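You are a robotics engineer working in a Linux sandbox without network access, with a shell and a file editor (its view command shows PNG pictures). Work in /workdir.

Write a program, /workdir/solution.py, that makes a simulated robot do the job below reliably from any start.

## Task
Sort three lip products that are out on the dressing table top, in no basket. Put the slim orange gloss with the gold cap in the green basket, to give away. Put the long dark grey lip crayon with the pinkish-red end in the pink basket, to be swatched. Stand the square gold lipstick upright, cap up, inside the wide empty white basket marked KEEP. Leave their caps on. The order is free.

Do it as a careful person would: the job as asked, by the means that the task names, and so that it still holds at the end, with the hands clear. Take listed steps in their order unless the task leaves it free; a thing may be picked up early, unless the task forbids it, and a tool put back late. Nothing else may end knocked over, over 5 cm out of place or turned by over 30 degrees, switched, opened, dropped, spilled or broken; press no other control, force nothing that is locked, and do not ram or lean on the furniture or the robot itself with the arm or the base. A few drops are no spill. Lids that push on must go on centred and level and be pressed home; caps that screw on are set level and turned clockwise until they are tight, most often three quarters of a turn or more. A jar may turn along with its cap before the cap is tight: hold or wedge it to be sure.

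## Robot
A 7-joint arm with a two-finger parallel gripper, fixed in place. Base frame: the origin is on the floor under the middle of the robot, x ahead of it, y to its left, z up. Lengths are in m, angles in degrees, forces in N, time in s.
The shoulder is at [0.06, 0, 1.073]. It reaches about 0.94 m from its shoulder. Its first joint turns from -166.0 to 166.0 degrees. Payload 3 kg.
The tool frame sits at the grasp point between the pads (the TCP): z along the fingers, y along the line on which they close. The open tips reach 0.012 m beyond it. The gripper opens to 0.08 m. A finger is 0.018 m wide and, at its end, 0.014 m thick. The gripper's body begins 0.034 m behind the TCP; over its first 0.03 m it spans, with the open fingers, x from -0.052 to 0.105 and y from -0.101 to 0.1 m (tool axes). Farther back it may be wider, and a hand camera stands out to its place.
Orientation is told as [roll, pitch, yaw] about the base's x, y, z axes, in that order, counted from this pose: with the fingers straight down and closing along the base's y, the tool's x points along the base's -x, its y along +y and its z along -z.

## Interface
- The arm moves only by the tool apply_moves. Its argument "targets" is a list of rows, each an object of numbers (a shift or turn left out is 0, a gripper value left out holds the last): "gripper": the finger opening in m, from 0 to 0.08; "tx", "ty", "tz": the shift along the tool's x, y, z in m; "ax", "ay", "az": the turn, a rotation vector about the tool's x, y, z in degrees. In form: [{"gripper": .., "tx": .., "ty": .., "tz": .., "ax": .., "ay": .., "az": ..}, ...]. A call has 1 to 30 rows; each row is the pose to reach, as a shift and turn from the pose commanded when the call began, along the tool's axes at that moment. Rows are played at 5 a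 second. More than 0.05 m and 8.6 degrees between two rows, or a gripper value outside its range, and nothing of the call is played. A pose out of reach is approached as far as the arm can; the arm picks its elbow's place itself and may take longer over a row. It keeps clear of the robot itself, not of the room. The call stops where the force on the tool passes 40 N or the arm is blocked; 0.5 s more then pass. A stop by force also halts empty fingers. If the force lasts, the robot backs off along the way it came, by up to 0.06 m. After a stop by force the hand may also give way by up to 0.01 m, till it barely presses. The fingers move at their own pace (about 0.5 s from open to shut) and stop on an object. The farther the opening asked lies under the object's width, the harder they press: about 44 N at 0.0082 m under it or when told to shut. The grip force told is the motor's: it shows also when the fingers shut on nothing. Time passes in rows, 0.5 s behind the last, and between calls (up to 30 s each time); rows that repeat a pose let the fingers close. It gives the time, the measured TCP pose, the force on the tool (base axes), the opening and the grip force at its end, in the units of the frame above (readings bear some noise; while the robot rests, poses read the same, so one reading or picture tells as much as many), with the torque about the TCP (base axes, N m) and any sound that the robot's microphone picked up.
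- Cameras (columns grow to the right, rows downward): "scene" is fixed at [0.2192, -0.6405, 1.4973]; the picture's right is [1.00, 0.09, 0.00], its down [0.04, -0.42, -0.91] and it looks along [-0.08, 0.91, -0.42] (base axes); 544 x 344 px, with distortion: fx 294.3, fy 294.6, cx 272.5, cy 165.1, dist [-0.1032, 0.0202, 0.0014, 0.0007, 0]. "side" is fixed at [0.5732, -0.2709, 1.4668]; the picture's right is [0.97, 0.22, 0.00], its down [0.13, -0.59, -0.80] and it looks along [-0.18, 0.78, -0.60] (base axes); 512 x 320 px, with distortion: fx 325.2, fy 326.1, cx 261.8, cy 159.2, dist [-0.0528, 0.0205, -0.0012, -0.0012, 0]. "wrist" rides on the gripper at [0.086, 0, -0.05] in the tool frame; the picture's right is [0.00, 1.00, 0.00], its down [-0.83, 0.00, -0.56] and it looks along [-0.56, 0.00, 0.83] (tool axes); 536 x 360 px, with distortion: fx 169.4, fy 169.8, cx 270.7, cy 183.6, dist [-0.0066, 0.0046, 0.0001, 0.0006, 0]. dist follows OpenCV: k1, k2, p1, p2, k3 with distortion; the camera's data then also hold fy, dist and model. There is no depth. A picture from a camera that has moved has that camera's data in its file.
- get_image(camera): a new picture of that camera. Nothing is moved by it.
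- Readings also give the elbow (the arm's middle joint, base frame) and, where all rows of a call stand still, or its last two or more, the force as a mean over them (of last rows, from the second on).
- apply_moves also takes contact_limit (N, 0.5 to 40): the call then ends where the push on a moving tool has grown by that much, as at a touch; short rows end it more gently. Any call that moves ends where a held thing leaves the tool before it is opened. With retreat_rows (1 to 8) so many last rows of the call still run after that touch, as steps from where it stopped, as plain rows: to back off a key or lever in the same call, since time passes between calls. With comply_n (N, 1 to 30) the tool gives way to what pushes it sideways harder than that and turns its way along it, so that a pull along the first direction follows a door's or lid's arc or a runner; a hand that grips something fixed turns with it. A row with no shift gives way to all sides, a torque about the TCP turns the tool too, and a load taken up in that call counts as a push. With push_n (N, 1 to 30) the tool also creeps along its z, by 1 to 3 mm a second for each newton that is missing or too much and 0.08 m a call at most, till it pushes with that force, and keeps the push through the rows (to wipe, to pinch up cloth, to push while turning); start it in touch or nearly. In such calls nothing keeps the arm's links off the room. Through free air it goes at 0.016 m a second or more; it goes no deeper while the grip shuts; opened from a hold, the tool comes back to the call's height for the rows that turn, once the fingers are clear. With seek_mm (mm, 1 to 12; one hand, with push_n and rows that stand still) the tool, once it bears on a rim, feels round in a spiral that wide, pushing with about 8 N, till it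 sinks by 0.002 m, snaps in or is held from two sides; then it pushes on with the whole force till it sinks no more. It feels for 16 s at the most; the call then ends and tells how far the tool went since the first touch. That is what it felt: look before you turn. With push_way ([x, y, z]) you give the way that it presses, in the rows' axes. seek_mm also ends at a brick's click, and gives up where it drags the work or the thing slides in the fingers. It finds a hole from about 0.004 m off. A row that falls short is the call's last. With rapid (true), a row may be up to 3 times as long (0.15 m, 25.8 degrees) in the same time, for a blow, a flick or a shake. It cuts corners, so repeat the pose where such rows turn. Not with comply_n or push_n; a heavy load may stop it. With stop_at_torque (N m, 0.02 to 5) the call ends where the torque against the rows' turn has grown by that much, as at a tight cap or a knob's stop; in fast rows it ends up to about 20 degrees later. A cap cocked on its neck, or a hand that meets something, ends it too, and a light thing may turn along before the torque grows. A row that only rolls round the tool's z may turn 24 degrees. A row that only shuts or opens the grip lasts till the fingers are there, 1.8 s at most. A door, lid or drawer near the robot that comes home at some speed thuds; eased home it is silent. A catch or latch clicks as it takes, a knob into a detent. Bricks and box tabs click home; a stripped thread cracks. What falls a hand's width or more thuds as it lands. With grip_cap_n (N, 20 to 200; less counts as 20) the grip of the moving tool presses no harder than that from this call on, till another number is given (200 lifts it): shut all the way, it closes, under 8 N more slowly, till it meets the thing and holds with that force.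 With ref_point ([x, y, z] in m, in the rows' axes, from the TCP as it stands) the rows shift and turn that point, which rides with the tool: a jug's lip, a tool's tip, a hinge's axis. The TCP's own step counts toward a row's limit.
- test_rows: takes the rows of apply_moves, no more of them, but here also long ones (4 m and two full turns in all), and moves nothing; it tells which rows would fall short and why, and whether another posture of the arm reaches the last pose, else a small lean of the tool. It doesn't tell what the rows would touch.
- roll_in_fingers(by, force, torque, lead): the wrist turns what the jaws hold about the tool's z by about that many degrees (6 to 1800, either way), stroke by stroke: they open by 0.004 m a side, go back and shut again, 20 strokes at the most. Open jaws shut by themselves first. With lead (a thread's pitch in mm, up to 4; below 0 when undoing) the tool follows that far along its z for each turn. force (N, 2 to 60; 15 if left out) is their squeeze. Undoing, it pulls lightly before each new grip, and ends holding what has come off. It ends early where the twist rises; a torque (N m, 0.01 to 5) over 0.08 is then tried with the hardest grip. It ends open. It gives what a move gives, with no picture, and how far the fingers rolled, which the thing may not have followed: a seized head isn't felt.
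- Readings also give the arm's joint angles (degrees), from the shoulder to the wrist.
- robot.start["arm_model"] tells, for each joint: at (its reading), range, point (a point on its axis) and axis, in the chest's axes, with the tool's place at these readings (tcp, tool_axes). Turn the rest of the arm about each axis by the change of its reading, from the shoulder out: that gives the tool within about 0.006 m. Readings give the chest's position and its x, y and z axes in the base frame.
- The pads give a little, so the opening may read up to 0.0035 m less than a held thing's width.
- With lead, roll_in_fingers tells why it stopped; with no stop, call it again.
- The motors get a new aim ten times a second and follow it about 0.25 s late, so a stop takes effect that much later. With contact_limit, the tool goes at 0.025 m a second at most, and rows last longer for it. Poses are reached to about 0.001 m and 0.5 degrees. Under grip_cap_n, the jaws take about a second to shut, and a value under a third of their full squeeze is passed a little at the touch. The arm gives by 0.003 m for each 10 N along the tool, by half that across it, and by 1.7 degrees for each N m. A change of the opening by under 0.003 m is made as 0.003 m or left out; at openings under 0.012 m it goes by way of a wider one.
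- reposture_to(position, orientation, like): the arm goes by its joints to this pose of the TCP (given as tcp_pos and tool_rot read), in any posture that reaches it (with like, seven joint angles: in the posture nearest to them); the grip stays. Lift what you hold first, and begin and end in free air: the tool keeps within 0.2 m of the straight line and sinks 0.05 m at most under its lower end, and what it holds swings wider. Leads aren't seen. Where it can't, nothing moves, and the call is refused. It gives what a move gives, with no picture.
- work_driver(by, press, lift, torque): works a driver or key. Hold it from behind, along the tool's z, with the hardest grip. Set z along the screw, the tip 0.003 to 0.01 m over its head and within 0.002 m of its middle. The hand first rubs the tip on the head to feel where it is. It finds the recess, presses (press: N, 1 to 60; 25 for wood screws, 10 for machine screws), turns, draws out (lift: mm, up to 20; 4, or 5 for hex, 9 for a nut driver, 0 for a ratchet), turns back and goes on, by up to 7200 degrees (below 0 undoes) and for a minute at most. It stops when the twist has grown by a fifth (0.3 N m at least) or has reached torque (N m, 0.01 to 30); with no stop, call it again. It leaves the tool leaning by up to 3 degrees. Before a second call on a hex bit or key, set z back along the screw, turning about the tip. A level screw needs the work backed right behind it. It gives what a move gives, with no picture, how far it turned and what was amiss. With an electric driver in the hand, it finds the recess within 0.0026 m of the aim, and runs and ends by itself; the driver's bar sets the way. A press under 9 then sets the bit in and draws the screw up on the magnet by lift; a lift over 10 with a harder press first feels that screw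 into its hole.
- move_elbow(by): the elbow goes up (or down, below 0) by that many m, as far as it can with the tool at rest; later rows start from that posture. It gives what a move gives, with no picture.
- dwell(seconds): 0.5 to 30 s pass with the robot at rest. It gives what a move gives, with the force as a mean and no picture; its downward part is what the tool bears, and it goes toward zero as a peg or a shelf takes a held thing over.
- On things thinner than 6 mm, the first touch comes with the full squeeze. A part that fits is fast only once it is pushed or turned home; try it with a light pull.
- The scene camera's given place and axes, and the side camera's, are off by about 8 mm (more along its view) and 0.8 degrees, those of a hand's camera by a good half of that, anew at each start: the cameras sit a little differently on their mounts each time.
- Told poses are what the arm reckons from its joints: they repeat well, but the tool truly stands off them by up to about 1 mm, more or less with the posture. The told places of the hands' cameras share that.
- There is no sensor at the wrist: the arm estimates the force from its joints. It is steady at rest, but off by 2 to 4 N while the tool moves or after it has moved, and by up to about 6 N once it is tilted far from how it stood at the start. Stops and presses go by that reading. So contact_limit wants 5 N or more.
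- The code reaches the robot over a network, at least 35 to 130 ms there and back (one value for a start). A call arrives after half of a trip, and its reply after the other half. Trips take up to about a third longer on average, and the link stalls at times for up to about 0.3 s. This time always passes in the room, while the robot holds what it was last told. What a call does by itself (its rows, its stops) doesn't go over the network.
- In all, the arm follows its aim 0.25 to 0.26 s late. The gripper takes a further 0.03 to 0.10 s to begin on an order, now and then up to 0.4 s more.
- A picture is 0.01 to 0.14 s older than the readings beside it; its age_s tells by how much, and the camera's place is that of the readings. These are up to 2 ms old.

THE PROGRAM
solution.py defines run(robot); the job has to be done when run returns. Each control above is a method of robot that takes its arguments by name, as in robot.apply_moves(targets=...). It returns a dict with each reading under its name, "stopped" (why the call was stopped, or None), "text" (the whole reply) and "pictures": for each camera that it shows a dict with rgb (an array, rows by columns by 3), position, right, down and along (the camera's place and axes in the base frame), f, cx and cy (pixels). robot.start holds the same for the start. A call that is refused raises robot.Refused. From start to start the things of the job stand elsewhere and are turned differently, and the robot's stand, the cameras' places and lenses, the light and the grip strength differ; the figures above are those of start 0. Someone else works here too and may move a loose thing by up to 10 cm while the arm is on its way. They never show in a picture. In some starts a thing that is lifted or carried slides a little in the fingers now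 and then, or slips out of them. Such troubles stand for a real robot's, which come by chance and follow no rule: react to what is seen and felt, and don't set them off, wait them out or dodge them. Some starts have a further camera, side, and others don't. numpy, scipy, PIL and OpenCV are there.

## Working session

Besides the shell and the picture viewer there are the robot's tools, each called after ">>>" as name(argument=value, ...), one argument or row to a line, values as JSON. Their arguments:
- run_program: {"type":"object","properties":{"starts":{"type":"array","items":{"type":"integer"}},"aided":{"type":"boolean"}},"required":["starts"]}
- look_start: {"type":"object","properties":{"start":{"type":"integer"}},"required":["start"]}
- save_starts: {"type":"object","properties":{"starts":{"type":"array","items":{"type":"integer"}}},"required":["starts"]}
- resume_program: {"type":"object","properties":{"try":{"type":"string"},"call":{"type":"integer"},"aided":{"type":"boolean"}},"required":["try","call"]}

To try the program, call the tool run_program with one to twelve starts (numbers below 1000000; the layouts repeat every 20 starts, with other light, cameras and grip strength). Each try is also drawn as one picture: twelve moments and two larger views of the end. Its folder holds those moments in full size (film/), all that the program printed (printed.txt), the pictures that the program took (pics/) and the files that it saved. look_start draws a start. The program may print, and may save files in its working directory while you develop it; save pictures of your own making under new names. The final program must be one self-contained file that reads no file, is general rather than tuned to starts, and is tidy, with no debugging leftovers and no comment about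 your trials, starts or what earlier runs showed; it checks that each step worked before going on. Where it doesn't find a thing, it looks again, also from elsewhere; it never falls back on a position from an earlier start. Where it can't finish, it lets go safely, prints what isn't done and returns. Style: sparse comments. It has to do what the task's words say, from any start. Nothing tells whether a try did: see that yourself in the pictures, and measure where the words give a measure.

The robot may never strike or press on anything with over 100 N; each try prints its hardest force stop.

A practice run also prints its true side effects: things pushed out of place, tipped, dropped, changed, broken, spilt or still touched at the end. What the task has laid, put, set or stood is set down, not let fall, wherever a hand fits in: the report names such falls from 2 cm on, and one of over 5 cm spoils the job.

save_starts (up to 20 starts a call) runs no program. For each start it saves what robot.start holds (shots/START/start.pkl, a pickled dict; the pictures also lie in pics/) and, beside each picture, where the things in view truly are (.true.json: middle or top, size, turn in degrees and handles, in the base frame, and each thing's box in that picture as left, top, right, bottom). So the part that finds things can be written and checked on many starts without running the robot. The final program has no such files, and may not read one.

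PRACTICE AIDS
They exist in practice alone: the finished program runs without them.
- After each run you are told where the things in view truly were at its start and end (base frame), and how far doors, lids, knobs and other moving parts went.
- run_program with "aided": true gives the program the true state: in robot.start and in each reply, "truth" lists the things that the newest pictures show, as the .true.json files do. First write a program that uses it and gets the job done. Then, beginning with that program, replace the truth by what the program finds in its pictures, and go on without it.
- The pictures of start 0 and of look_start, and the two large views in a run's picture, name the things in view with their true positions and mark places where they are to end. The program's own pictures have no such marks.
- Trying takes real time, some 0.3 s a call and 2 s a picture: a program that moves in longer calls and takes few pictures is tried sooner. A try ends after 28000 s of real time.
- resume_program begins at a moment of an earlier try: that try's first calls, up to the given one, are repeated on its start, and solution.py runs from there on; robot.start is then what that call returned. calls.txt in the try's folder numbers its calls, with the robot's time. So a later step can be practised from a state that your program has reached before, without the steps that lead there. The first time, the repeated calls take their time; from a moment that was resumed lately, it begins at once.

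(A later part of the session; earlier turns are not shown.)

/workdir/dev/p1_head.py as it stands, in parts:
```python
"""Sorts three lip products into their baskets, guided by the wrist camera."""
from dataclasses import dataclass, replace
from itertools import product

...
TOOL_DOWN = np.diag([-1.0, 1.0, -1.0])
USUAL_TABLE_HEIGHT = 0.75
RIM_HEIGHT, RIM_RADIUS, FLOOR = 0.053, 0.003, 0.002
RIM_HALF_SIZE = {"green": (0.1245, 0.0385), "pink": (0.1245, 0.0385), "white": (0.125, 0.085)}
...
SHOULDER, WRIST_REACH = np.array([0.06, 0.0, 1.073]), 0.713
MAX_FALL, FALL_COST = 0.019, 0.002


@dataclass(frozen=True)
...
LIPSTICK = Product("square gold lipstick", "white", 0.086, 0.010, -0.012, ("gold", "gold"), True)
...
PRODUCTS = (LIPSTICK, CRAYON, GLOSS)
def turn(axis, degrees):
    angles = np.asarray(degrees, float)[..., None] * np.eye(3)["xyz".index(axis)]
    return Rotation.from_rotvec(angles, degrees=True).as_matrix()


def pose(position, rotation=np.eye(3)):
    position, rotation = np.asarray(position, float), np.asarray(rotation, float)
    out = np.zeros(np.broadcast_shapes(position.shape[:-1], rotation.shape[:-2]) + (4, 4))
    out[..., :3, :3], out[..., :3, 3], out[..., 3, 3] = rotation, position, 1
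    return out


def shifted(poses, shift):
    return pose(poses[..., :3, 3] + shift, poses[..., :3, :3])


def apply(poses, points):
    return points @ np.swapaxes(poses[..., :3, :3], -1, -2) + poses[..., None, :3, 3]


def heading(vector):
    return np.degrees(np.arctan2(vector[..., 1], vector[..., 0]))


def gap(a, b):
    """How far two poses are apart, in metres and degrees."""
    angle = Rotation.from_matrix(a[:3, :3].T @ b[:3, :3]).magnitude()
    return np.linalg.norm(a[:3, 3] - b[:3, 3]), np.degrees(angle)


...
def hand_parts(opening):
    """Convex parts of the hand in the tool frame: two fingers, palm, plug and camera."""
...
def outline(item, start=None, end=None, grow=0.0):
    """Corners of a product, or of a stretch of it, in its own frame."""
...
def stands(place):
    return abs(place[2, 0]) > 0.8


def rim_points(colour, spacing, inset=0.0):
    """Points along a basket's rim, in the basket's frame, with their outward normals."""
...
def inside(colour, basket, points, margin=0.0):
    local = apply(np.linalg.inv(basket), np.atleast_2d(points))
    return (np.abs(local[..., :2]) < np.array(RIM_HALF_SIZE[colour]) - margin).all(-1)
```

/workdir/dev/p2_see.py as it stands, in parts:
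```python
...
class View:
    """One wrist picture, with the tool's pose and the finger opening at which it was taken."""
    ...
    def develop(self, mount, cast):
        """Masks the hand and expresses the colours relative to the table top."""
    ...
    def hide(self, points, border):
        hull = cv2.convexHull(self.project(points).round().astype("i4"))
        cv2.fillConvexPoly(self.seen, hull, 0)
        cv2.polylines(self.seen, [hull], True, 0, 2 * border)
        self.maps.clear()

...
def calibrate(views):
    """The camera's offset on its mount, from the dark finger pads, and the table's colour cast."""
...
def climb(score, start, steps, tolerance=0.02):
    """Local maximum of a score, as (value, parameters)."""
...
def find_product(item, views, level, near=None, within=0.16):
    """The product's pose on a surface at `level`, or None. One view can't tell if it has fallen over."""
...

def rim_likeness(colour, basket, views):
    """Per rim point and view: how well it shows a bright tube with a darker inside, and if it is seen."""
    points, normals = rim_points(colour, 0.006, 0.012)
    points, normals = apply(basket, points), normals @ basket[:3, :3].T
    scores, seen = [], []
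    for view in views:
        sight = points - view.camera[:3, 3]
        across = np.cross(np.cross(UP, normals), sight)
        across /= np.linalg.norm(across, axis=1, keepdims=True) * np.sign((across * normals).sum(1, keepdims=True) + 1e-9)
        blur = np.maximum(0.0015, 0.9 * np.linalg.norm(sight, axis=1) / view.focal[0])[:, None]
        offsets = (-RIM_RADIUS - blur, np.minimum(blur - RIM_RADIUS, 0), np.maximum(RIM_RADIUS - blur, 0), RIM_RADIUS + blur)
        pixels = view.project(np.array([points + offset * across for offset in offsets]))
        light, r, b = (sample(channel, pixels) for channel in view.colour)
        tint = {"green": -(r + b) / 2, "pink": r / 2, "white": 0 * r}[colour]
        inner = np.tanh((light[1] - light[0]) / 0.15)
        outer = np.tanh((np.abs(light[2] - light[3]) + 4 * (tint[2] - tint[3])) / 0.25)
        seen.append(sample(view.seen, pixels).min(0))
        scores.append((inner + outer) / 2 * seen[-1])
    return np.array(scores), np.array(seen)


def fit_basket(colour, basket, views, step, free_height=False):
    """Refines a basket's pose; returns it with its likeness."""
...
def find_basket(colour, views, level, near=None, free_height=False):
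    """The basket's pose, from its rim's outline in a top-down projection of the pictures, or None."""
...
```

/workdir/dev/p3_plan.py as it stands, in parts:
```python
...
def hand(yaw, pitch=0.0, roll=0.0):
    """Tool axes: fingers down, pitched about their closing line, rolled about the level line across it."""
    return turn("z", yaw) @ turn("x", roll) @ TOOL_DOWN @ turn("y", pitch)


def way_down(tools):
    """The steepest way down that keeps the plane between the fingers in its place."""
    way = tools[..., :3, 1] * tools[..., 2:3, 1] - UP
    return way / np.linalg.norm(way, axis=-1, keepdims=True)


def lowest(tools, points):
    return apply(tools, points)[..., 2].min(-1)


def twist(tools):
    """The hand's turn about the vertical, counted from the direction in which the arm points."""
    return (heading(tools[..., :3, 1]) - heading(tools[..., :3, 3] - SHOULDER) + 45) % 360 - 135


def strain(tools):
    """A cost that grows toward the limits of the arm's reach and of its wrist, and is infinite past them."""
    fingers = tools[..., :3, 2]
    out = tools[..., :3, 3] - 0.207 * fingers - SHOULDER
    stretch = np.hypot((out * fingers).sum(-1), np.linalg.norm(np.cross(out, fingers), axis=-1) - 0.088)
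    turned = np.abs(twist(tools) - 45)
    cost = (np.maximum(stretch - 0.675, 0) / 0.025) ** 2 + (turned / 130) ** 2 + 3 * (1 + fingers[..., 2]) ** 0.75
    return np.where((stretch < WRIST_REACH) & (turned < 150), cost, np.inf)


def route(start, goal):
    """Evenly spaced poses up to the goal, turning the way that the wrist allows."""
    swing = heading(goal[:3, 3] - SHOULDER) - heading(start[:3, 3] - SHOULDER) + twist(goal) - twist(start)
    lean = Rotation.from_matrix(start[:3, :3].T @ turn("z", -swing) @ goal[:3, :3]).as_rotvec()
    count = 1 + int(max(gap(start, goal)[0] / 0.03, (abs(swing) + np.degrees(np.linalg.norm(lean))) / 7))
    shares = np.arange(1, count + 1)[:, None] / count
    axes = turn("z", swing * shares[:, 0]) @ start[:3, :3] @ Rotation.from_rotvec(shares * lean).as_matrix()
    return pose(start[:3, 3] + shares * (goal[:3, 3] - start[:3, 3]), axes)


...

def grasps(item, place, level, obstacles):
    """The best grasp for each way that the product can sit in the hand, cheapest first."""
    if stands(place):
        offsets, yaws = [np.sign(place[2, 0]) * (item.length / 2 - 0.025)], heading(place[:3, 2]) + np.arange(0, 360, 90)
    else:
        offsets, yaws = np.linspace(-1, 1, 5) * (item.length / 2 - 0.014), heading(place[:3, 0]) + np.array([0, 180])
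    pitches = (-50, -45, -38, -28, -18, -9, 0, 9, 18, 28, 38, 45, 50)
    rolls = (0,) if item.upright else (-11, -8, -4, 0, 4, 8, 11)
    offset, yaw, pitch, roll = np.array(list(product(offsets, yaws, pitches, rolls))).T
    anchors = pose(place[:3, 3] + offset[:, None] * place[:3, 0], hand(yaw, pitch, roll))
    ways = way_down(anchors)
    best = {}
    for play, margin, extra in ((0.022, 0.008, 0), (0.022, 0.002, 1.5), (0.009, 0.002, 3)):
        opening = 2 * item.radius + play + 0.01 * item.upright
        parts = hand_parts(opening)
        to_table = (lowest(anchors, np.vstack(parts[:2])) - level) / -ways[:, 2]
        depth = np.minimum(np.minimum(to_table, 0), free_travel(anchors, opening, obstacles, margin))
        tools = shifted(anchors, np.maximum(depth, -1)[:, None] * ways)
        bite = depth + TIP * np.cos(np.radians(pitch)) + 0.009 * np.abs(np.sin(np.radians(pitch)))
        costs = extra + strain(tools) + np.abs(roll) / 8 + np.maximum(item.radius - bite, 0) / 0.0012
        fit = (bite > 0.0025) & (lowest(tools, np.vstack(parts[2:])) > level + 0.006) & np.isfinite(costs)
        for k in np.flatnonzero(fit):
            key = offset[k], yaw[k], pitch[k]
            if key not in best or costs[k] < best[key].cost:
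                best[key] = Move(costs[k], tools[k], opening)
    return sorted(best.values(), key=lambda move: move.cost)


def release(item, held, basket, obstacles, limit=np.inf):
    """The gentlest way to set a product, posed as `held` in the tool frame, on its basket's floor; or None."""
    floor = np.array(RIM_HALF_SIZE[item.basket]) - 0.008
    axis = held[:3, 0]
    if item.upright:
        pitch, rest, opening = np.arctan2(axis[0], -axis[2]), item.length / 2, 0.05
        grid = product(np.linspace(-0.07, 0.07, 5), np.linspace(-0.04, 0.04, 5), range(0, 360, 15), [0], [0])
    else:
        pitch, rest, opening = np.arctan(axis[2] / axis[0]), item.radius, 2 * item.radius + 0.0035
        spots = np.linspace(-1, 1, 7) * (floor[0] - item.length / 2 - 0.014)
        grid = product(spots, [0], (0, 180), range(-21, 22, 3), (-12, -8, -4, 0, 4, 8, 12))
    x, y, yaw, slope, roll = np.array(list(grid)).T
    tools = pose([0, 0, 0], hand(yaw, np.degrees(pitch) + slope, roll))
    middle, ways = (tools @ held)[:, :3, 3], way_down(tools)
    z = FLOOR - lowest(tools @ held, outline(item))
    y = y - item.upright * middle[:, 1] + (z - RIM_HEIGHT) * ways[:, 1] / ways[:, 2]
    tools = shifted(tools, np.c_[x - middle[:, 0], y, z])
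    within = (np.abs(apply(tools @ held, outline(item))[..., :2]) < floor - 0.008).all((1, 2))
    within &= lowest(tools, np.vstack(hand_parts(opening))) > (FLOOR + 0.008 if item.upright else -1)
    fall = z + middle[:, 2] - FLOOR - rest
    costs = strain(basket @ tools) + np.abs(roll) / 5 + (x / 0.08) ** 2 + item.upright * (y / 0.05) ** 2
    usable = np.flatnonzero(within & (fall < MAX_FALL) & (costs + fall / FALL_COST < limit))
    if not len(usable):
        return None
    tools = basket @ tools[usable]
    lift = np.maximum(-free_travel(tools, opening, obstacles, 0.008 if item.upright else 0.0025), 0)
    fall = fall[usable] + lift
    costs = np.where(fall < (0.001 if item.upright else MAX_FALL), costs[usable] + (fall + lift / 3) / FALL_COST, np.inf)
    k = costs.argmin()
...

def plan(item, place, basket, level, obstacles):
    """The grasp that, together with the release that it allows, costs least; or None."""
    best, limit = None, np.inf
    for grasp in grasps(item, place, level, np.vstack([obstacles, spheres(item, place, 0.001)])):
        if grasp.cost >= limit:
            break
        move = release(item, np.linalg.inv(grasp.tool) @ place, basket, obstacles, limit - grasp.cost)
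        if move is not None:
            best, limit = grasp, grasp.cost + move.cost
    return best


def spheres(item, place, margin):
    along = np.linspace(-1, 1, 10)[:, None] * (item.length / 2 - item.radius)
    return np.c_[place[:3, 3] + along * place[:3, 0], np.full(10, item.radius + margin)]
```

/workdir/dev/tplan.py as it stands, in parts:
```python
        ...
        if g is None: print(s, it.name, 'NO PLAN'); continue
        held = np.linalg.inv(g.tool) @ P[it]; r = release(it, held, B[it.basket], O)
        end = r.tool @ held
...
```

```bash
cd /workdir; python3 - <<'EOF'
s = open('dev/p3_plan.py').read()
s = s.replace("3 * (1 + fingers[..., 2]) ** 0.75", "3 * np.abs(1 + fingers[..., 2]) ** 0.75")
s = s.replace("(x / 0.08) ** 2 + item.upright * (y / 0.05) ** 2", "(x / 0.1) ** 2 + item.upright * (y / 0.07) ** 2")
s = s.replace("(-12, -8, -4, 0, 4, 8, 12))", "(-13, -11, -9, -7, -4, 0, 4, 7, 9, 11, 13))")
open('dev/p3_plan.py','w').write(s)
EOF
cat > dev/p4_act.py <<'EOF'


# ---------------------------------------------------------------- acting

# Viewpoints as (bearing, distance from the shoulder, height over the table, twist, pitch).
SWEEPS = (((88, 0.66, 0.27, 0, 10), (72, 0.64, 0.24, -45, 5), (60, 0.62, 0.29, 45, 25),
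           (46, 0.66, 0.27, -15, -10), (33, 0.62, 0.24, 50, 10), (18, 0.66, 0.27, 0, 15)),
          ((100, 0.6, 0.27, 20, 0), (80, 0.55, 0.24, 30, 15), (58, 0.68, 0.27, -20, -10),
           (42, 0.55, 0.24, -35, 15), (25, 0.6, 0.27, 25, -5), (5, 0.6, 0.27, -20, 10)))


class Setback(Exception):
    """A step did not work; the message says how."""


class Arm:
    """The robot's motion calls, with poses in the base frame."""

    def __init__(self, robot):
        self.robot = robot
        self.note(robot.start)

    def note(self, reply):
        axes = Rotation.from_euler("xyz", reply["tool_rot"], degrees=True).as_matrix()
        self.tool, self.width = pose(reply["tcp_pos"], axes @ TOOL_DOWN), reply["gripper_width"]
        return reply["stopped"]

    def follow(self, poses, **options):
        """Returns why the motion was stopped, or None."""
        for first in range(0, len(poses), 24):
            local = np.linalg.inv(self.tool) @ poses[first:first + 24]
            values = np.c_[local[:, :3, 3], Rotation.from_matrix(local[:, :3, :3]).as_rotvec(degrees=True)]
            rows = [dict(zip(("tx", "ty", "tz", "ax", "ay", "az"), row)) for row in values.tolist()]
            try:
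                stopped = self.note(self.robot.apply_moves(targets=rows, **options))
            except self.robot.Refused:
                stopped = "a move was refused"
            if stopped:
                return stopped
        return None

    def go(self, goal, **options):
        stopped = self.follow(route(self.tool, goal), **options)
        distance, angle = gap(self.tool, goal)
        if stopped or distance > 0.012 or angle > 4:
            raise Setback(stopped or "the arm did not reach its pose")

    def lower(self, goal, beyond):
        """Feels its way down to the goal and up to `beyond` it; returns how far past it that ended."""
        way = way_down(goal)
        if not self.follow(route(self.tool, shifted(goal, -0.018 * way)), contact_limit=8):
            depths = np.linspace(-0.016, beyond, round((beyond + 0.018) / 0.002))
            self.follow(shifted(goal, depths[:, None] * way), contact_limit=5)
        return (self.tool[:3, 3] - goal[:3, 3]) @ way

    def grip(self, opening):
        self.note(self.robot.apply_moves(targets=[{"gripper": float(opening)}], grip_cap_n=GRIP_FORCE))

    def picture(self):
        self.note(self.robot.dwell(seconds=0.5))
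        return View(self.robot.get_image(camera="wrist")["pictures"]["wrist"], self.tool, self.width)


class Sorter:
    def __init__(self, robot):
        self.arm = Arm(robot)
        self.level, self.calibration = USUAL_TABLE_HEIGHT, None
        self.baskets, self.places, self.done = {}, {}, set()
        self.item = self.held = self.taken_at = None

    def obstacles(self, item):
        rims = np.vstack([apply(basket, rim_points(colour, 0.008)[0]) for colour, basket in self.baskets.items()])
        others = [spheres(other, place, 0.008) for other, place in self.places.items() if other is not item]
        return np.vstack([np.c_[rims, np.full(len(rims), RIM_RADIUS)], *others])

    def above(self, tools):
        """The poses backed off until the hand, and what it holds, pass over the rims and the lipstick."""
        points = np.vstack(hand_parts(self.arm.width))
        height = LIPSTICK.length + 0.025
        if self.item:
            points = np.vstack([points, apply(self.held, outline(self.item))])
            height = 0.075 if self.item.upright else height - 0.006
        way = way_down(tools)
        return shifted(tools, (np.maximum(self.level + height - lowest(tools, points), 0) / way[..., 2])[..., None] * way)

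    def rise(self):
        goal = self.above(self.arm.tool)
        if gap(goal, self.arm.tool)[0] > 0.006:
            self.arm.go(goal)

    def travel(self, goal):
        """Goes to the pose, or as low over it as is free of the things on the table."""
        self.rise()
        goal = self.above(goal)
        stopped = self.arm.follow(self.above(route(self.arm.tool, goal)))
        if stopped or gap(self.arm.tool, goal)[0] > 0.015:
            raise Setback(stopped or "the arm did not reach its pose")

    def viewpoint(self, bearing, distance, height, twisted, pitch):
        spot = SHOULDER + distance * turn("z", bearing)[:, 0]
        return pose([*spot[:2], self.level + height], hand(bearing + twisted, pitch))

    def look(self):
        view = self.arm.picture().develop(*self.calibration)
        if self.item:
            self.held = fit_held(self.item, self.held, view)
            view.hide(apply(view.tool @ self.held, outline(self.item)), 3)
        return view

    def inspect(self, place):
        """Two close views of a place, from different sides."""
        out = place[:3, 3] - SHOULDER
        views = []
        for twisted in (-30, 45)[::1 if twist(self.arm.tool) < 8 else -1]:
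            self.travel(self.viewpoint(heading(out), min(np.hypot(*out[:2]), 0.74), 0.16, twisted, 0))
            views.append(self.look())
        return views

    def sweep(self, viewpoints):
        self.arm.grip(0.08)
        views = []
        for viewpoint in viewpoints[::1 if heading(self.arm.tool[:3, 3]) > 45 else -1]:
            self.travel(self.viewpoint(*viewpoint))
            views.append(self.arm.picture())
        self.calibration = self.calibration or calibrate(views)
        return [view.develop(*self.calibration) for view in views]

    def survey(self):
        """Finds the table's height, the baskets and the products that are not yet known."""
        for viewpoints in SWEEPS:
            views = self.sweep(viewpoints)
            first = not self.baskets
            for colour in [colour for colour in RIM_HALF_SIZE if colour not in self.baskets]:
                basket = find_basket(colour, views, self.level, free_height=first)
                if basket is not None:
                    self.baskets[colour] = basket
            if first and self.baskets:
                self.set_level(np.mean([basket[2, 3] for basket in self.baskets.values()]))
            for item in [item for item in PRODUCTS if item not in self.places]:
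                place = find_product(item, views, self.level)
                if place is not None:
                    self.places[item] = place
            if len(self.baskets) == len(RIM_HALF_SIZE) and len(self.places) == len(PRODUCTS):
                return

    def set_level(self, level):
        for place in self.places.values():
            place[2, 3] += level - self.level
        for basket in self.baskets.values():
            basket[2, 3] = level
        self.level = level

    def relocate(self, item, near):
        """Looks for a product around where it was last; forgets its place if it is not there."""
        self.places.pop(item, None)
        place = find_product(item, self.inspect(near), self.level, near, 0.22)
        if place is None:
            raise Setback("it is not where it was")
        self.places[item] = place

    def confirm_basket(self, colour, view):
        """Updates a basket's pose from a close view; returns whether it still stood where it was."""
        basket, match = fit_basket(colour, self.baskets[colour], [view], 0.002)
        TRACE.append(("confirm", colour, round(match, 2), np.round(gap(basket, self.baskets[colour]), 4)))
        if match > 0.3 and gap(basket, self.baskets[colour])[0] < 0.015:
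            self.baskets[colour] = basket
            return True
        basket = find_basket(colour, self.inspect(basket), self.level, basket[:3, 3])
        if basket is None:
            del self.baskets[colour]
            raise Setback(f"the {colour} basket is not where it was")
        self.baskets[colour] = basket
        return False

    def aim(self, item):
        """Hovers over the product until a picture confirms the planned grasp."""
        looked = False
        for tries in range(7):
            place = self.places[item]
            grasp = plan(item, place, self.baskets[item.basket], self.level, self.obstacles(item), self.arm.tool)
            if grasp is None:
                raise Setback("there is no room for the hand")
            distance, angle = gap(self.above(grasp.tool), self.arm.tool)
            if abs(self.arm.width - grasp.opening) > 0.003:
                self.arm.grip(grasp.opening)
            if looked and distance < 0.012 + 0.004 * tries and angle < 12 + 3 * tries:
                return grasp
            self.travel(grasp.tool)
            view = self.look()
            seen = find_product(item, [view], self.level, place)
            looked = seen is not None
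            if looked:
                self.places[item] = seen
            else:
                self.relocate(item, place)
            for colour, basket in list(self.baskets.items()):
                if looked and colour != "white" and inside(colour, basket, place[:3, 3], -0.1).all():
                    looked = self.confirm_basket(colour, view)
        raise Setback("its place stays uncertain")

    def take(self, item):
        grasp = self.aim(item)
        place = self.places[item]
        self.arm.go(self.above(grasp.tool))
        past = self.arm.lower(grasp.tool, 0 if stands(place) else 0.006)
        if past < -0.006:
            raise Setback("the hand met something on its way down")
        tips = lowest(self.arm.tool, np.vstack(hand_parts(grasp.opening)[:2]))
        if grasp.cost < 3 and not stands(place) and past < 0.005:
            self.set_level(tips)
        self.arm.grip(0)
        if not self.holds(item):
            raise Setback("the fingers missed it")
        self.item, self.taken_at = item, self.arm.tool
        self.held = squared(np.linalg.inv(self.arm.tool) @ self.places.pop(item))

    def holds(self, item):
        return 2 * item.radius - 0.005 < self.arm.width < 3 * item.radius

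    def deliver(self, item):
        """Carries the held product over its basket, checks both, and sets it down."""
        looked = False
        for tries in range(7):
            move = release(item, self.held, self.baskets[item.basket], self.obstacles(item), self.arm.tool)
            if move is None:
                raise Setback("there is no way to set it down in its basket")
            distance, angle = gap(self.above(move.tool), self.arm.tool)
            if looked and distance < 0.012 + 0.004 * tries and angle < 8 + 3 * tries:
                break
            self.travel(move.tool)
            looked = self.confirm_basket(item.basket, self.look())
        else:
            raise Setback("its basket's place stays uncertain")
        self.arm.go(self.above(move.tool))
        past = self.arm.lower(move.tool, 0.012 if item.upright else 0)
        if not self.holds(item):
            raise Setback("it slipped out")
        if past < (-0.02 if item.upright else -0.005):
            raise Setback("the hand met something on its way down")
        self.let_go(0.05 if item.upright else self.arm.width + 0.0038)

    def let_go(self, opening):
        self.places[self.item] = self.arm.tool @ self.held
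        self.item = None
        self.arm.grip(opening)
        self.rise()

    def is_sorted(self, item):
        place = self.places[item]
        return inside(item.basket, self.baskets[item.basket], place[:3, 3]).all() and stands(place) == item.upright

    def sort(self, item):
        if item not in self.places or item.basket not in self.baskets:
            self.survey()
        if item not in self.places or item.basket not in self.baskets:
            raise Setback("it or its basket is nowhere to be seen")
        if not self.is_sorted(item):
            self.take(item)
            self.deliver(item)
            self.arm.grip(0.08)
            self.relocate(item, self.places[item])
        if not self.is_sorted(item):
            raise Setback("it did not end up as it should")
        self.done.add(item)

    def recover(self):
        """Puts back what is still held, and leaves the hand empty and clear."""
        if self.item and self.holds(self.item):
            self.travel(self.taken_at)
            self.arm.lower(self.taken_at, 0.004)
            self.let_go(self.arm.width + 0.012)
        elif self.item:
            item, near, self.item = self.item, self.arm.tool @ self.held, None
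            self.rise()
            self.arm.grip(0.08)
            self.relocate(item, near)
        else:
            if self.arm.width < 0.02:
                self.arm.grip(self.arm.width + 0.006)
            self.rise()


def run(robot):
    sorter, trouble = Sorter(robot), {}
    for item in PRODUCTS * ROUNDS:
        for _ in range(2):
            if item in sorter.done:
                break
            try:
                sorter.sort(item)
            except Setback as setback:
                trouble[item] = setback
                print(f"The {item.name}: {setback}.")
                with suppress(Setback):
                    sorter.recover()
    with suppress(Setback):
        sorter.travel(sorter.viewpoint(45, 0.5, 0.3, 0, 0))
    for item in PRODUCTS:
        if item not in sorter.done:
            print(f"Not done: the {item.name} is not known to be in the {item.basket} basket ({trouble[item]}).")
EOF
python3 - <<'EOF'
s = open('/workdir/dev/p1_head.py').read()
s = s.replace("from dataclasses import dataclass, replace\n", "from contextlib import suppress\nfrom dataclasses import dataclass\n")
s = s.replace("MAX_FALL, FALL_COST = 0.019, 0.002\n", "MAX_FALL, FALL_COST = 0.019, 0.002\nGRIP_FORCE, ROUNDS = 30, 3\n")
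open('/workdir/dev/p1_head.py','w').write(s)
s = open('/workdir/dev/p2_see.py').read()
s = s.replace('''def rim_likeness(''', '''def squared(held):
    """A product's pose in the tool frame once the pads have centred it and turned it square to them."""
    return pose(held[:3, 3] * [1, 0, 1], turn("y", np.degrees(np.arctan2(-held[2, 0], held[0, 0]))))


def fit_held(item, held, view):
    """The held product's pose in the tool frame, changed only if the picture shows that it has slid."""
    def moved(t):
        return pose([t[0], 0, t[1]], turn("y", t[2])) @ held

    def score(t):
        return likeness(item, view.tool @ moved(t), [view]) - 0.02 * np.sum((t / [0.01, 0.01, 15]) ** 2)

    match, best = climb(score, np.zeros(3), (0.004, 0.004, 6))
    TRACE.append(("held", round(score(np.zeros(3)), 2), round(match, 2), np.round(best, 4)))
    return held


def rim_likeness(''')
open('/workdir/dev/p2_see.py','w').write(s)
s = open('/workdir/dev/p3_plan.py').read()
s = s.replace('''def route(start, goal):''', '''def change(tools, now):
    """A small cost that keeps a plan from being swapped for one that is barely better."""
    likeness = (tools[..., :3, :3] * now[:3, :3]).sum((-1, -2))
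    return 0.3 * (likeness < 2.98) + np.minimum(np.linalg.norm(tools[..., :2, 3] - now[:2, 3], axis=-1) / 0.1, 0.3)


def route(start, goal):''')
s = s.replace("def grasps(item, place, level, obstacles):", "def grasps(item, place, level, obstacles, now):")
s = s.replace("costs = extra + strain(tools) + np.abs(roll) / 8", "costs = extra + strain(tools) + change(tools, now) + np.abs(roll) / 8")
s = s.replace("def release(item, held, basket, obstacles, limit=np.inf):", "def release(item, held, basket, obstacles, now, limit=np.inf):")
s = s.replace("costs = strain(basket @ tools) + np.abs(roll) / 5", "costs = strain(basket @ tools) + change(basket @ tools, now) + np.abs(roll) / 5")
s = s.replace("def plan(item, place, basket, level, obstacles):", "def plan(item, place, basket, level, obstacles, now):")
s = s.replace("spheres(item, place, 0.001)])):", "spheres(item, place, 0.001)]), now):")
s = s.replace("basket, obstacles, limit - grasp.cost)", "basket, obstacles, now, limit - grasp.cost)")
open('/workdir/dev/p3_plan.py','w').write(s)
s = open('/workdir/dev/tplan.py').read()
s = s.replace(".75, O)", ".75, O, np.eye(4))").replace("B[it.basket], O)", "B[it.basket], O, np.eye(4))")
open('/workdir/dev/tplan.py','w').write(s)
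EOF
cat > dev/debug.py <<'EOF'


# ---- development wrapper
import pickle, time
class _Trace(list):
    def append(self, x):
        print('   ', *x)
TRACE = _Trace()
_run = run
_NAMES = ('square lipstick', 'lip crayon', 'lip gloss', 'give away basket', 'to swatch basket', 'keep basket')
class _Spy:
    def __init__(s, robot):
        s.r, s.start, s.Refused, s.T, s.log, s.o, s.n = robot, robot.start, robot.Refused, {}, [], robot.start, 0
        s.truth(robot.start)
    def truth(s, o):
        for t in o.get('truth', []):
            if 'centre' in t or t['name'] not in s.T:
                old = s.T.get(t['name'])
                if t['name'] in _NAMES and old and 'centre' in old and (np.linalg.norm(np.subtract(old['centre'], t['centre'])) > 0.0015 or abs(old['yaw'] - t['yaw']) > 2):
                    print('  TRUE', t['name'], t['centre'], t['yaw'], t.get('tilt'))
                s.T[t['name']] = t
    def __getattr__(s, name):
        def call(**kw):
            o = getattr(s.r, name)(**kw); s.n += 1
            if name == 'get_image':
                s.truth(o); so = _S[0]
                s.log.append(dict(n=s.n, picture=o['pictures']['wrist'], tool=so.arm.tool, width=so.arm.width, T=dict(s.T), item=so.item and so.item.name, held=so.held, baskets={k: v.copy() for k, v in so.baskets.items()}, level=so.level))
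                print(s.n, 'picture', len(s.log) - 1)
            elif name != 'test_rows':
                s.o = o
                if name != 'dwell':
                    print(s.n, name[:5], len(kw.get('targets', [])), kw.get('contact_limit', ''), 't=%.1f' % o['time_s'], o['tcp_pos'], o['tool_rot'], 'F', o['contact_force'], 'w', o['gripper_width'], (o['stopped'] or '')[:70], 'SHORT' if 'short' in o['text'] or 'out of reach' in o['text'] else '')
            return o
        return call
_S = []
_init = Sorter.__init__
def _spy_init(self, robot):
    _init(self, robot); _S.append(self)
Sorter.__init__ = _spy_init
def _wrap(name):
    f = getattr(Sorter, name)
    def g(self, *a):
        print('>>', name, *[getattr(x, 'name', '') for x in a])
        return f(self, *a)
    setattr(Sorter, name, g)
for _n in ('survey', 'take', 'deliver', 'relocate', 'recover', 'let_go'):
    _wrap(_n)
_lvl = Sorter.set_level
def _set_level(self, level):
    print('    level %.4f' % level); _lvl(self, level)
Sorter.set_level = _set_level
def run(robot):
    np.set_printoptions(precision=4, suppress=True, linewidth=200)
    spy = _Spy(robot); _S.clear(); t0 = time.process_time()
    import io, contextlib, traceback
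    out = io.StringIO()
    try:
        with contextlib.redirect_stdout(out):
            _run(spy)
    except Exception:
        out.write('CRASH ' + traceback.format_exc())
    finally:
        open('trace.txt', 'w').write(out.getvalue())
        pickle.dump(dict(log=spy.log, calibration=_S[0].calibration), open('log.pkl', 'wb'))
    text = out.getvalue()
    print('\n'.join(l for l in text.splitlines() if l.startswith(('The ', 'Not done'))) or 'no setbacks', text[text.index('CRASH'):] if 'CRASH' in text else '', 'cpu %.0f' % (time.process_time() - t0))
EOF
cat > dev/build.sh <<'EOF'
#!/bin/sh
# build.sh dev|final
cd /workdir
if [ "$1" = final ]; then
  cat dev/p1_head.py dev/p2_see.py dev/p3_plan.py dev/p4_act.py | grep -v 'TRACE' > solution.py
else
  cat dev/p1_head.py dev/p2_see.py dev/p3_plan.py dev/p4_act.py dev/debug.py > solution.py
fi
python3 -c "import solution" && wc -l solution.py
EOF
chmod +x dev/build.sh; dev/build.sh dev
```

```text
930 solution.py
```

>>> run_program(
  starts=[40],
  aided=true,
)

```text
start 40: the program ran to its end; ended at 182 s after 92 calls; force stops 0; side effects: none; picture: runs/009_start40/film.png
truly, at the start (base frame, m): lip gloss middle [0.259, 0.653, 0.757], turned -47.0 degrees; give away basket top [0.696, 0.327, 0.752], turned 19.0 degrees; lip crayon middle [0.345, 0.6, 0.757], turned -45.0 degrees; to swatch basket top [-0.019, 0.881, 0.752], turned 120.0 degrees; square lipstick middle [0.389, 0.502, 0.765], turned -45.0 degrees; keep basket top [0.529, 0.671, 0.752], turned -45.0 degrees; square lipstick cap middle [0.389, 0.502, 0.809], turned -45.0 degrees; lip gloss wand cap middle [0.274, 0.667, 0.757], turned -47.0 degrees; lip crayon cap middle [0.373, 0.628, 0.757], turned -45.0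 degrees
truly, at the end (base frame, m): lip gloss middle [0.681, 0.323, 0.76], turned -70.0 degrees; give away basket top [0.696, 0.327, 0.752], turned 19.0 degrees; lip crayon middle [0.003, 0.841, 0.76], turned 30.0 degrees; to swatch basket top [-0.019, 0.881, 0.752], turned 120.0 degrees; square lipstick middle [0.539, 0.63, 0.768], turned -106.0 degrees; keep basket top [0.529, 0.671, 0.752], turned -45.0 degrees; square lipstick cap middle [0.539, 0.63, 0.811], turned -106.0 degrees; give away basket middle [0.696, 0.327, 0.778], turned 19.0 degrees; lip gloss wand cap middle [0.7, 0.33, 0.76], turned -70.0 degrees; keep basket middle [0.529, 0.671, 0.778], turned -45.0 degrees
truly, parts that move: lipstick carton flap turns from 0 (shut) to 170 (open) degrees: -0 at the start, -0 to -0 on the way, -0 at the end; lipstick carton flap turns from 0 (shut) to 170 (open) degrees: -0 at the start, -0 to -0 on the way, -0 at the end; parcel scale tare button slides from 0 (shut) to 2 (open) mm: -0 at the start, -0 to -0 on the way, -0 at the end; cooler door turns from 0 (shut) to 115 (open) degrees: 0 at the start, 0 to 0 on the way, 0 at the end; right unit top drawer slides from 0 (shut) to 400 (open) mm: 0 at the start, 0 to 0 on the way, 0 at the end; lipstick carton flap turns from 0 (shut) to 170 (open) degrees: -0 at the start, -0 to -0 on the way, -0 at the end; lipstick twist barrel turns from 0 (shut) to 360 (open) degrees: -0 at the start, -0 to -0 on the way, -0 at the end; lipstick twist barrel turns from 0 (shut) to 360 (open) degrees: -0 at the start, -0 to -0 on the way, -0 at the end
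no setbacks  cpu 34
```

```bash
cd /workdir; cut -c1-170 runs/009_start40/trace.txt
```

```text
>> survey
1 apply 1  t=0.8 [0.138, 0.4533, 1.0914] [0.0, 0.0, 0.0] F [-0.1, 0.1, 0.0] w 0.0801  
2 apply 15  t=4.7 [0.0828, 0.6592, 1.0195] [-0.1, 10.2, 88.1] F [0.2, 0.4, -0.4] w 0.0801  
4 picture 0
5 apply 10  t=8.8 [0.2581, 0.6097, 0.9903] [0.0, 4.9, 26.8] F [-0.2, -0.2, -0.8] w 0.0801  
7 picture 1
8 apply 15  t=13.9 [0.3708, 0.5376, 1.0398] [0.2, 24.7, 105.1] F [-1.3, -0.1, -1.3] w 0.0801  
10 picture 2
11 apply 16  t=19.1 [0.5186, 0.4747, 1.0201] [0.0, -10.1, 31.3] F [0.0, 0.8, -0.3] w 0.0801  
13 picture 3
14 apply 11  t=23.4 [0.5792, 0.338, 0.9898] [0.3, 10.4, 83.1] F [-0.4, 0.6, -0.4] w 0.0801  
16 picture 4
17 apply 10  t=27.4 [0.6873, 0.2029, 1.0204] [0.4, 14.7, 17.8] F [-1.2, 0.0, -0.2] w 0.0801  
19 picture 5
    green 1.33 0.74 0.82
    pink 1.03 0.86 0.84
    white 0.66 0.73 0.88
    level 0.7499
    square gold lipstick 0.63 0.99 True [ 0.39   0.503 39.126]
    square gold lipstick 0.63 0.96 True [ 0.39   0.503 67.769]
    square gold lipstick 0.63 0.96 True [ 0.39   0.503 67.794]
    square gold lipstick 0.63 0.99 True [ 0.391  0.503 39.071]
    dark grey lip crayon 0.61 0.97 False [ 0.349  0.603 44.594]
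    dark grey lip crayon 0.61 0.97 False [ 0.349  0.603 44.615]
    dark grey lip crayon 0.61 0.97 False [ 0.349  0.603 44.608]
    dark grey lip crayon -0.02 1.0 False [ 0.317  0.844 -3.355]
    orange gloss 0.54 1.0 False [ 0.269  0.662 42.516]
    orange gloss 0.54 1.0 False [ 0.269  0.662 42.533]
    orange gloss 0.54 1.0 False [ 0.269  0.662 42.504]
    orange gloss 0.54 1.0 False [ 0.269  0.662 42.519]
>> take square gold lipstick
20 apply 1  t=47.5 [0.6871, 0.2031, 1.0203] [0.3, 14.7, 18.0] F [-1.3, 0.1, -0.6] w 0.053  
21 apply 20  t=52.1 [0.3909, 0.5037, 0.8748] [0.3, -8.9, 128.8] F [-0.7, 0.5, -0.2] w 0.053  
23 picture 6
    square gold lipstick 0.74 0.87 True [ 0.388  0.504 45.992]
24 apply 2  t=54.7 [0.3887, 0.5047, 0.8755] [-0.4, -9.0, 136.3] F [-0.5, 1.3, 0.7] w 0.053  
25 apply 2 8 t=57.2 [0.3883, 0.5034, 0.8284] [0.1, -9.2, 136.1] F [-0.7, -0.2, 0.2] w 0.053  
26 apply 9 5 t=59.7 [0.3881, 0.5043, 0.8109] [0.3, -8.7, 135.5] F [-1.3, -0.3, -0.4] w 0.053  
27 apply 1  t=61.3 [0.388, 0.5043, 0.8108] [0.3, -8.7, 135.5] F [-1.3, -0.4, -0.4] w 0.019  
>> deliver square gold lipstick
28 apply 3  t=62.7 [0.3888, 0.5043, 0.886] [0.3, -8.8, 135.6] F [1.6, 0.0, 0.5] w 0.019  
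29 apply 9  t=65.2 [0.5388, 0.6324, 0.886] [-0.3, -8.7, 75.2] F [-0.3, 1.3, -0.6] w 0.019  
  TRUE square lipstick [0.538, 0.63, 0.841] -106.0 0
31 picture 7
    held 0.75 0.98 [-0.0047  0.0061 -6.2489]
    confirm white 0.66 [0.0008 0.0752]
32 apply 1  t=68.2 [0.5395, 0.6322, 0.8858] [0.4, -8.8, 74.7] F [-0.4, 1.4, -0.9] w 0.019  
33 apply 2 8 t=71.0 [0.5396, 0.6327, 0.8314] [-0.3, -8.8, 74.8] F [-1.3, 1.3, 0.5] w 0.019  
34 apply 15 5 t=74.2 [0.5399, 0.6325, 0.8135] [0.0, -8.6, 74.7] F [-0.2, 0.5, 0.0] w 0.019 stopped in row 13: the force on the tool changed by as much as was ask 
>> let_go 
35 apply 1  t=75.2 [0.5399, 0.6325, 0.8134] [0.0, -8.6, 74.7] F [0.1, 0.6, -0.6] w 0.0502  
36 apply 3  t=76.7 [0.5389, 0.6324, 0.8742] [0.0, -8.6, 74.7] F [0.9, 2.5, -0.3] w 0.0502  
37 apply 1  t=77.7 [0.539, 0.6323, 0.8743] [0.0, -8.6, 74.7] F [0.8, 2.3, -0.7] w 0.0801  
>> relocate square gold lipstick 
38 apply 5  t=79.4 [0.5078, 0.5894, 0.9097] [0.1, -0.3, 98.0] F [0.2, 0.0, 0.1] w 0.0801  
  TRUE square lipstick [0.539, 0.63, 0.768] -106.0 0
40 picture 8
41 apply 11  t=83.5 [0.5074, 0.5901, 0.9104] [0.0, 0.1, 22.6] F [0.0, -0.1, 0.4] w 0.0801  
43 picture 9
    square gold lipstick 0.75 0.96 True [ 0.54   0.632 75.476]
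    square gold lipstick 0.67 0.96 True [ 0.541  0.632 46.96 ]
    square gold lipstick 0.27 0.84 False [ 0.547  0.665 77.884]
    square gold lipstick 0.26 0.75 False [ 0.568  0.654 38.505]
>> take dark grey lip crayon
44 apply 1  t=88.6 [0.5074, 0.5894, 0.91] [-0.1, 0.1, 22.9] F [-0.1, -0.2, -0.4] w 0.0359  
45 apply 7  t=90.6 [0.3146, 0.5699, 0.8752] [0.0, -18.2, 44.6] F [-0.4, 1.2, 0.5] w 0.0359  
47 picture 10
    dark grey lip crayon 0.85 1.0 False [ 0.349  0.603 44.919]
    dark grey lip crayon -0.35 0.85 False [  0.336   0.809 104.891]
48 apply 1  t=94.3 [0.3162, 0.5709, 0.8757] [0.1, -18.0, 44.6] F [-0.5, 1.0, 0.2] w 0.0359  
49 apply 4 8 t=98.7 [0.3158, 0.5696, 0.7827] [0.0, -18.0, 45.1] F [-0.9, 0.1, 0.2] w 0.0359  
50 apply 12 5 t=101.7 [0.3163, 0.5709, 0.7645] [0.0, -18.0, 45.1] F [-1.2, 0.2, 0.6] w 0.0359 stopped in row 12: the force on the tool changed by as much as was ask 
    level 0.7498
51 apply 1  t=103.2 [0.316, 0.5707, 0.7647] [-0.5, -17.8, 45.1] F [-0.5, -0.4, 0.5] w 0.0134  
>> deliver dark grey lip crayon
52 apply 4  t=104.7 [0.3157, 0.57, 0.8697] [-0.4, -18.0, 45.2] F [-1.1, 0.5, -0.7] w 0.0134  
53 apply 13  t=108.0 [0.0259, 0.8087, 0.892] [0.0, -5.8, 119.2] F [-0.6, -0.6, -0.2] w 0.0134  
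  TRUE lip crayon [0.005, 0.842, 0.876] 32.0 102
55 picture 11
    held 0.47 0.74 [ 0.0044 -0.002   7.0291]
    confirm pink 0.84 [0.0016 0.2731]
56 apply 1  t=110.5 [0.0236, 0.8078, 0.892] [0.0, -5.8, 119.7] F [-0.6, -0.3, -0.1] w 0.0134  
57 apply 3 8 t=114.6 [0.0233, 0.8073, 0.8073] [0.0, -5.8, 120.3] F [-0.1, 0.9, 0.5] w 0.0134  
58 apply 9 5 t=117.0 [0.0229, 0.8072, 0.7887] [0.0, -5.8, 119.7] F [0.6, -1.3, 1.0] w 0.0134  
>> let_go 
59 apply 1  t=118.1 [0.0228, 0.8072, 0.7886] [0.0, -5.8, 119.7] F [0.6, -1.2, 1.1] w 0.0173  
60 apply 3  t=119.5 [0.023, 0.8073, 0.8747] [0.0, -5.9, 119.7] F [0.1, 0.6, -1.0] w 0.0173  
61 apply 1  t=120.8 [0.0227, 0.8074, 0.8738] [0.0, -5.8, 119.7] F [0.0, 0.1, -2.0] w 0.0801  
>> relocate dark grey lip crayon 
62 apply 4  t=122.4 [0.0096, 0.7375, 0.9095] [0.2, -0.1, 139.1] F [0.3, -0.1, -0.6] w 0.0801  
  TRUE lip crayon [0.003, 0.841, 0.76] 30.0 90
64 picture 12
65 apply 11  t=126.6 [0.0082, 0.7381, 0.9102] [0.0, -0.1, 63.8] F [-1.0, 0.7, -0.5] w 0.0801  
67 picture 13
    dark grey lip crayon 0.66 0.97 False [  0.002   0.845 119.75 ]
    dark grey lip crayon 0.66 0.97 False [  0.002   0.845 119.752]
    dark grey lip crayon 0.76 -0.22 False [  0.258   1.045 -48.996]
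    dark grey lip crayon 0.76 -0.22 False [  0.258   1.046 -49.04 ]
>> take orange gloss
68 apply 1  t=135.1 [0.0082, 0.7382, 0.9099] [0.0, 0.0, 64.0] F [-1.1, 1.0, -0.4] w 0.0371  
69 apply 9  t=137.6 [0.2437, 0.6386, 0.8759] [0.0, -18.0, 42.6] F [-1.4, 0.7, -0.3] w 0.0371  
71 picture 14
    orange gloss 0.69 0.99 False [ 0.27   0.663 42.405]
72 apply 1  t=144.0 [0.2432, 0.6398, 0.8757] [-0.2, -18.1, 42.7] F [-1.3, -0.4, -0.2] w 0.0371  
73 apply 4 8 t=148.4 [0.2439, 0.6392, 0.7826] [0.4, -17.7, 42.0] F [-0.4, 1.2, -0.6] w 0.0371  
74 apply 12 5 t=151.4 [0.243, 0.6386, 0.7647] [-0.2, -18.0, 42.2] F [-0.7, -0.3, -0.1] w 0.0371 stopped in row 11: the force on the tool changed by as much as was ask 
    level 0.7499
75 apply 1  t=152.8 [0.2433, 0.639, 0.7647] [-0.3, -18.0, 42.6] F [-0.6, -0.1, -0.6] w 0.0139  
>> deliver orange gloss
76 apply 4  t=154.4 [0.2434, 0.6382, 0.8695] [-0.3, -17.9, 42.6] F [-0.8, 0.4, -1.2] w 0.0139  
77 apply 18  t=158.7 [0.6642, 0.316, 0.8901] [0.3, -3.3, 19.1] F [-1.4, 0.4, -0.1] w 0.0139  
  TRUE lip gloss [0.681, 0.322, 0.878] -74.0 105
79 picture 15
    held -0.21 0.54 [-0.0068  0.0083 15.2262]
    confirm green 0.74 [0.0011 0.3254]
80 apply 1  t=161.4 [0.666, 0.3167, 0.8909] [0.2, -2.8, 19.6] F [-0.7, 0.1, -0.7] w 0.0139  
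81 apply 3 8 t=165.5 [0.6661, 0.3163, 0.8061] [0.2, -3.2, 19.6] F [-1.1, 2.0, -0.6] w 0.0139  
82 apply 9 5 t=168.0 [0.6657, 0.3174, 0.7888] [-0.4, -2.7, 19.7] F [0.5, -0.4, 1.3] w 0.0139  
>> let_go 
83 apply 1  t=169.3 [0.6656, 0.3174, 0.7888] [-0.4, -2.7, 19.7] F [0.6, -0.3, 1.3] w 0.0179  
84 apply 3  t=170.6 [0.6654, 0.3171, 0.8737] [-0.4, -2.8, 19.7] F [0.1, 0.7, -1.4] w 0.0179  
85 apply 1  t=171.9 [0.6657, 0.3171, 0.8739] [-0.4, -2.8, 19.7] F [-0.1, 0.8, -1.3] w 0.0799  
>> relocate orange gloss 
86 apply 4  t=173.3 [0.6958, 0.3279, 0.9099] [0.2, 0.1, -2.9] F [-1.5, 0.5, 0.2] w 0.0799  
  TRUE lip gloss [0.681, 0.323, 0.76] -70.0 90
88 picture 16
89 apply 11  t=177.5 [0.696, 0.3286, 0.9099] [-0.2, 0.4, 72.7] F [-0.8, 0.5, 0.0] w 0.0799  
91 picture 17
    orange gloss 0.57 0.76 False [ 0.695  0.328 19.921]
    orange gloss 0.57 0.76 False [ 0.695  0.328 19.925]
92 apply 11  t=182.3 [0.4139, 0.3539, 1.0501] [0.1, -0.1, 44.9] F [-0.1, -0.6, -0.3] w 0.0799  
```

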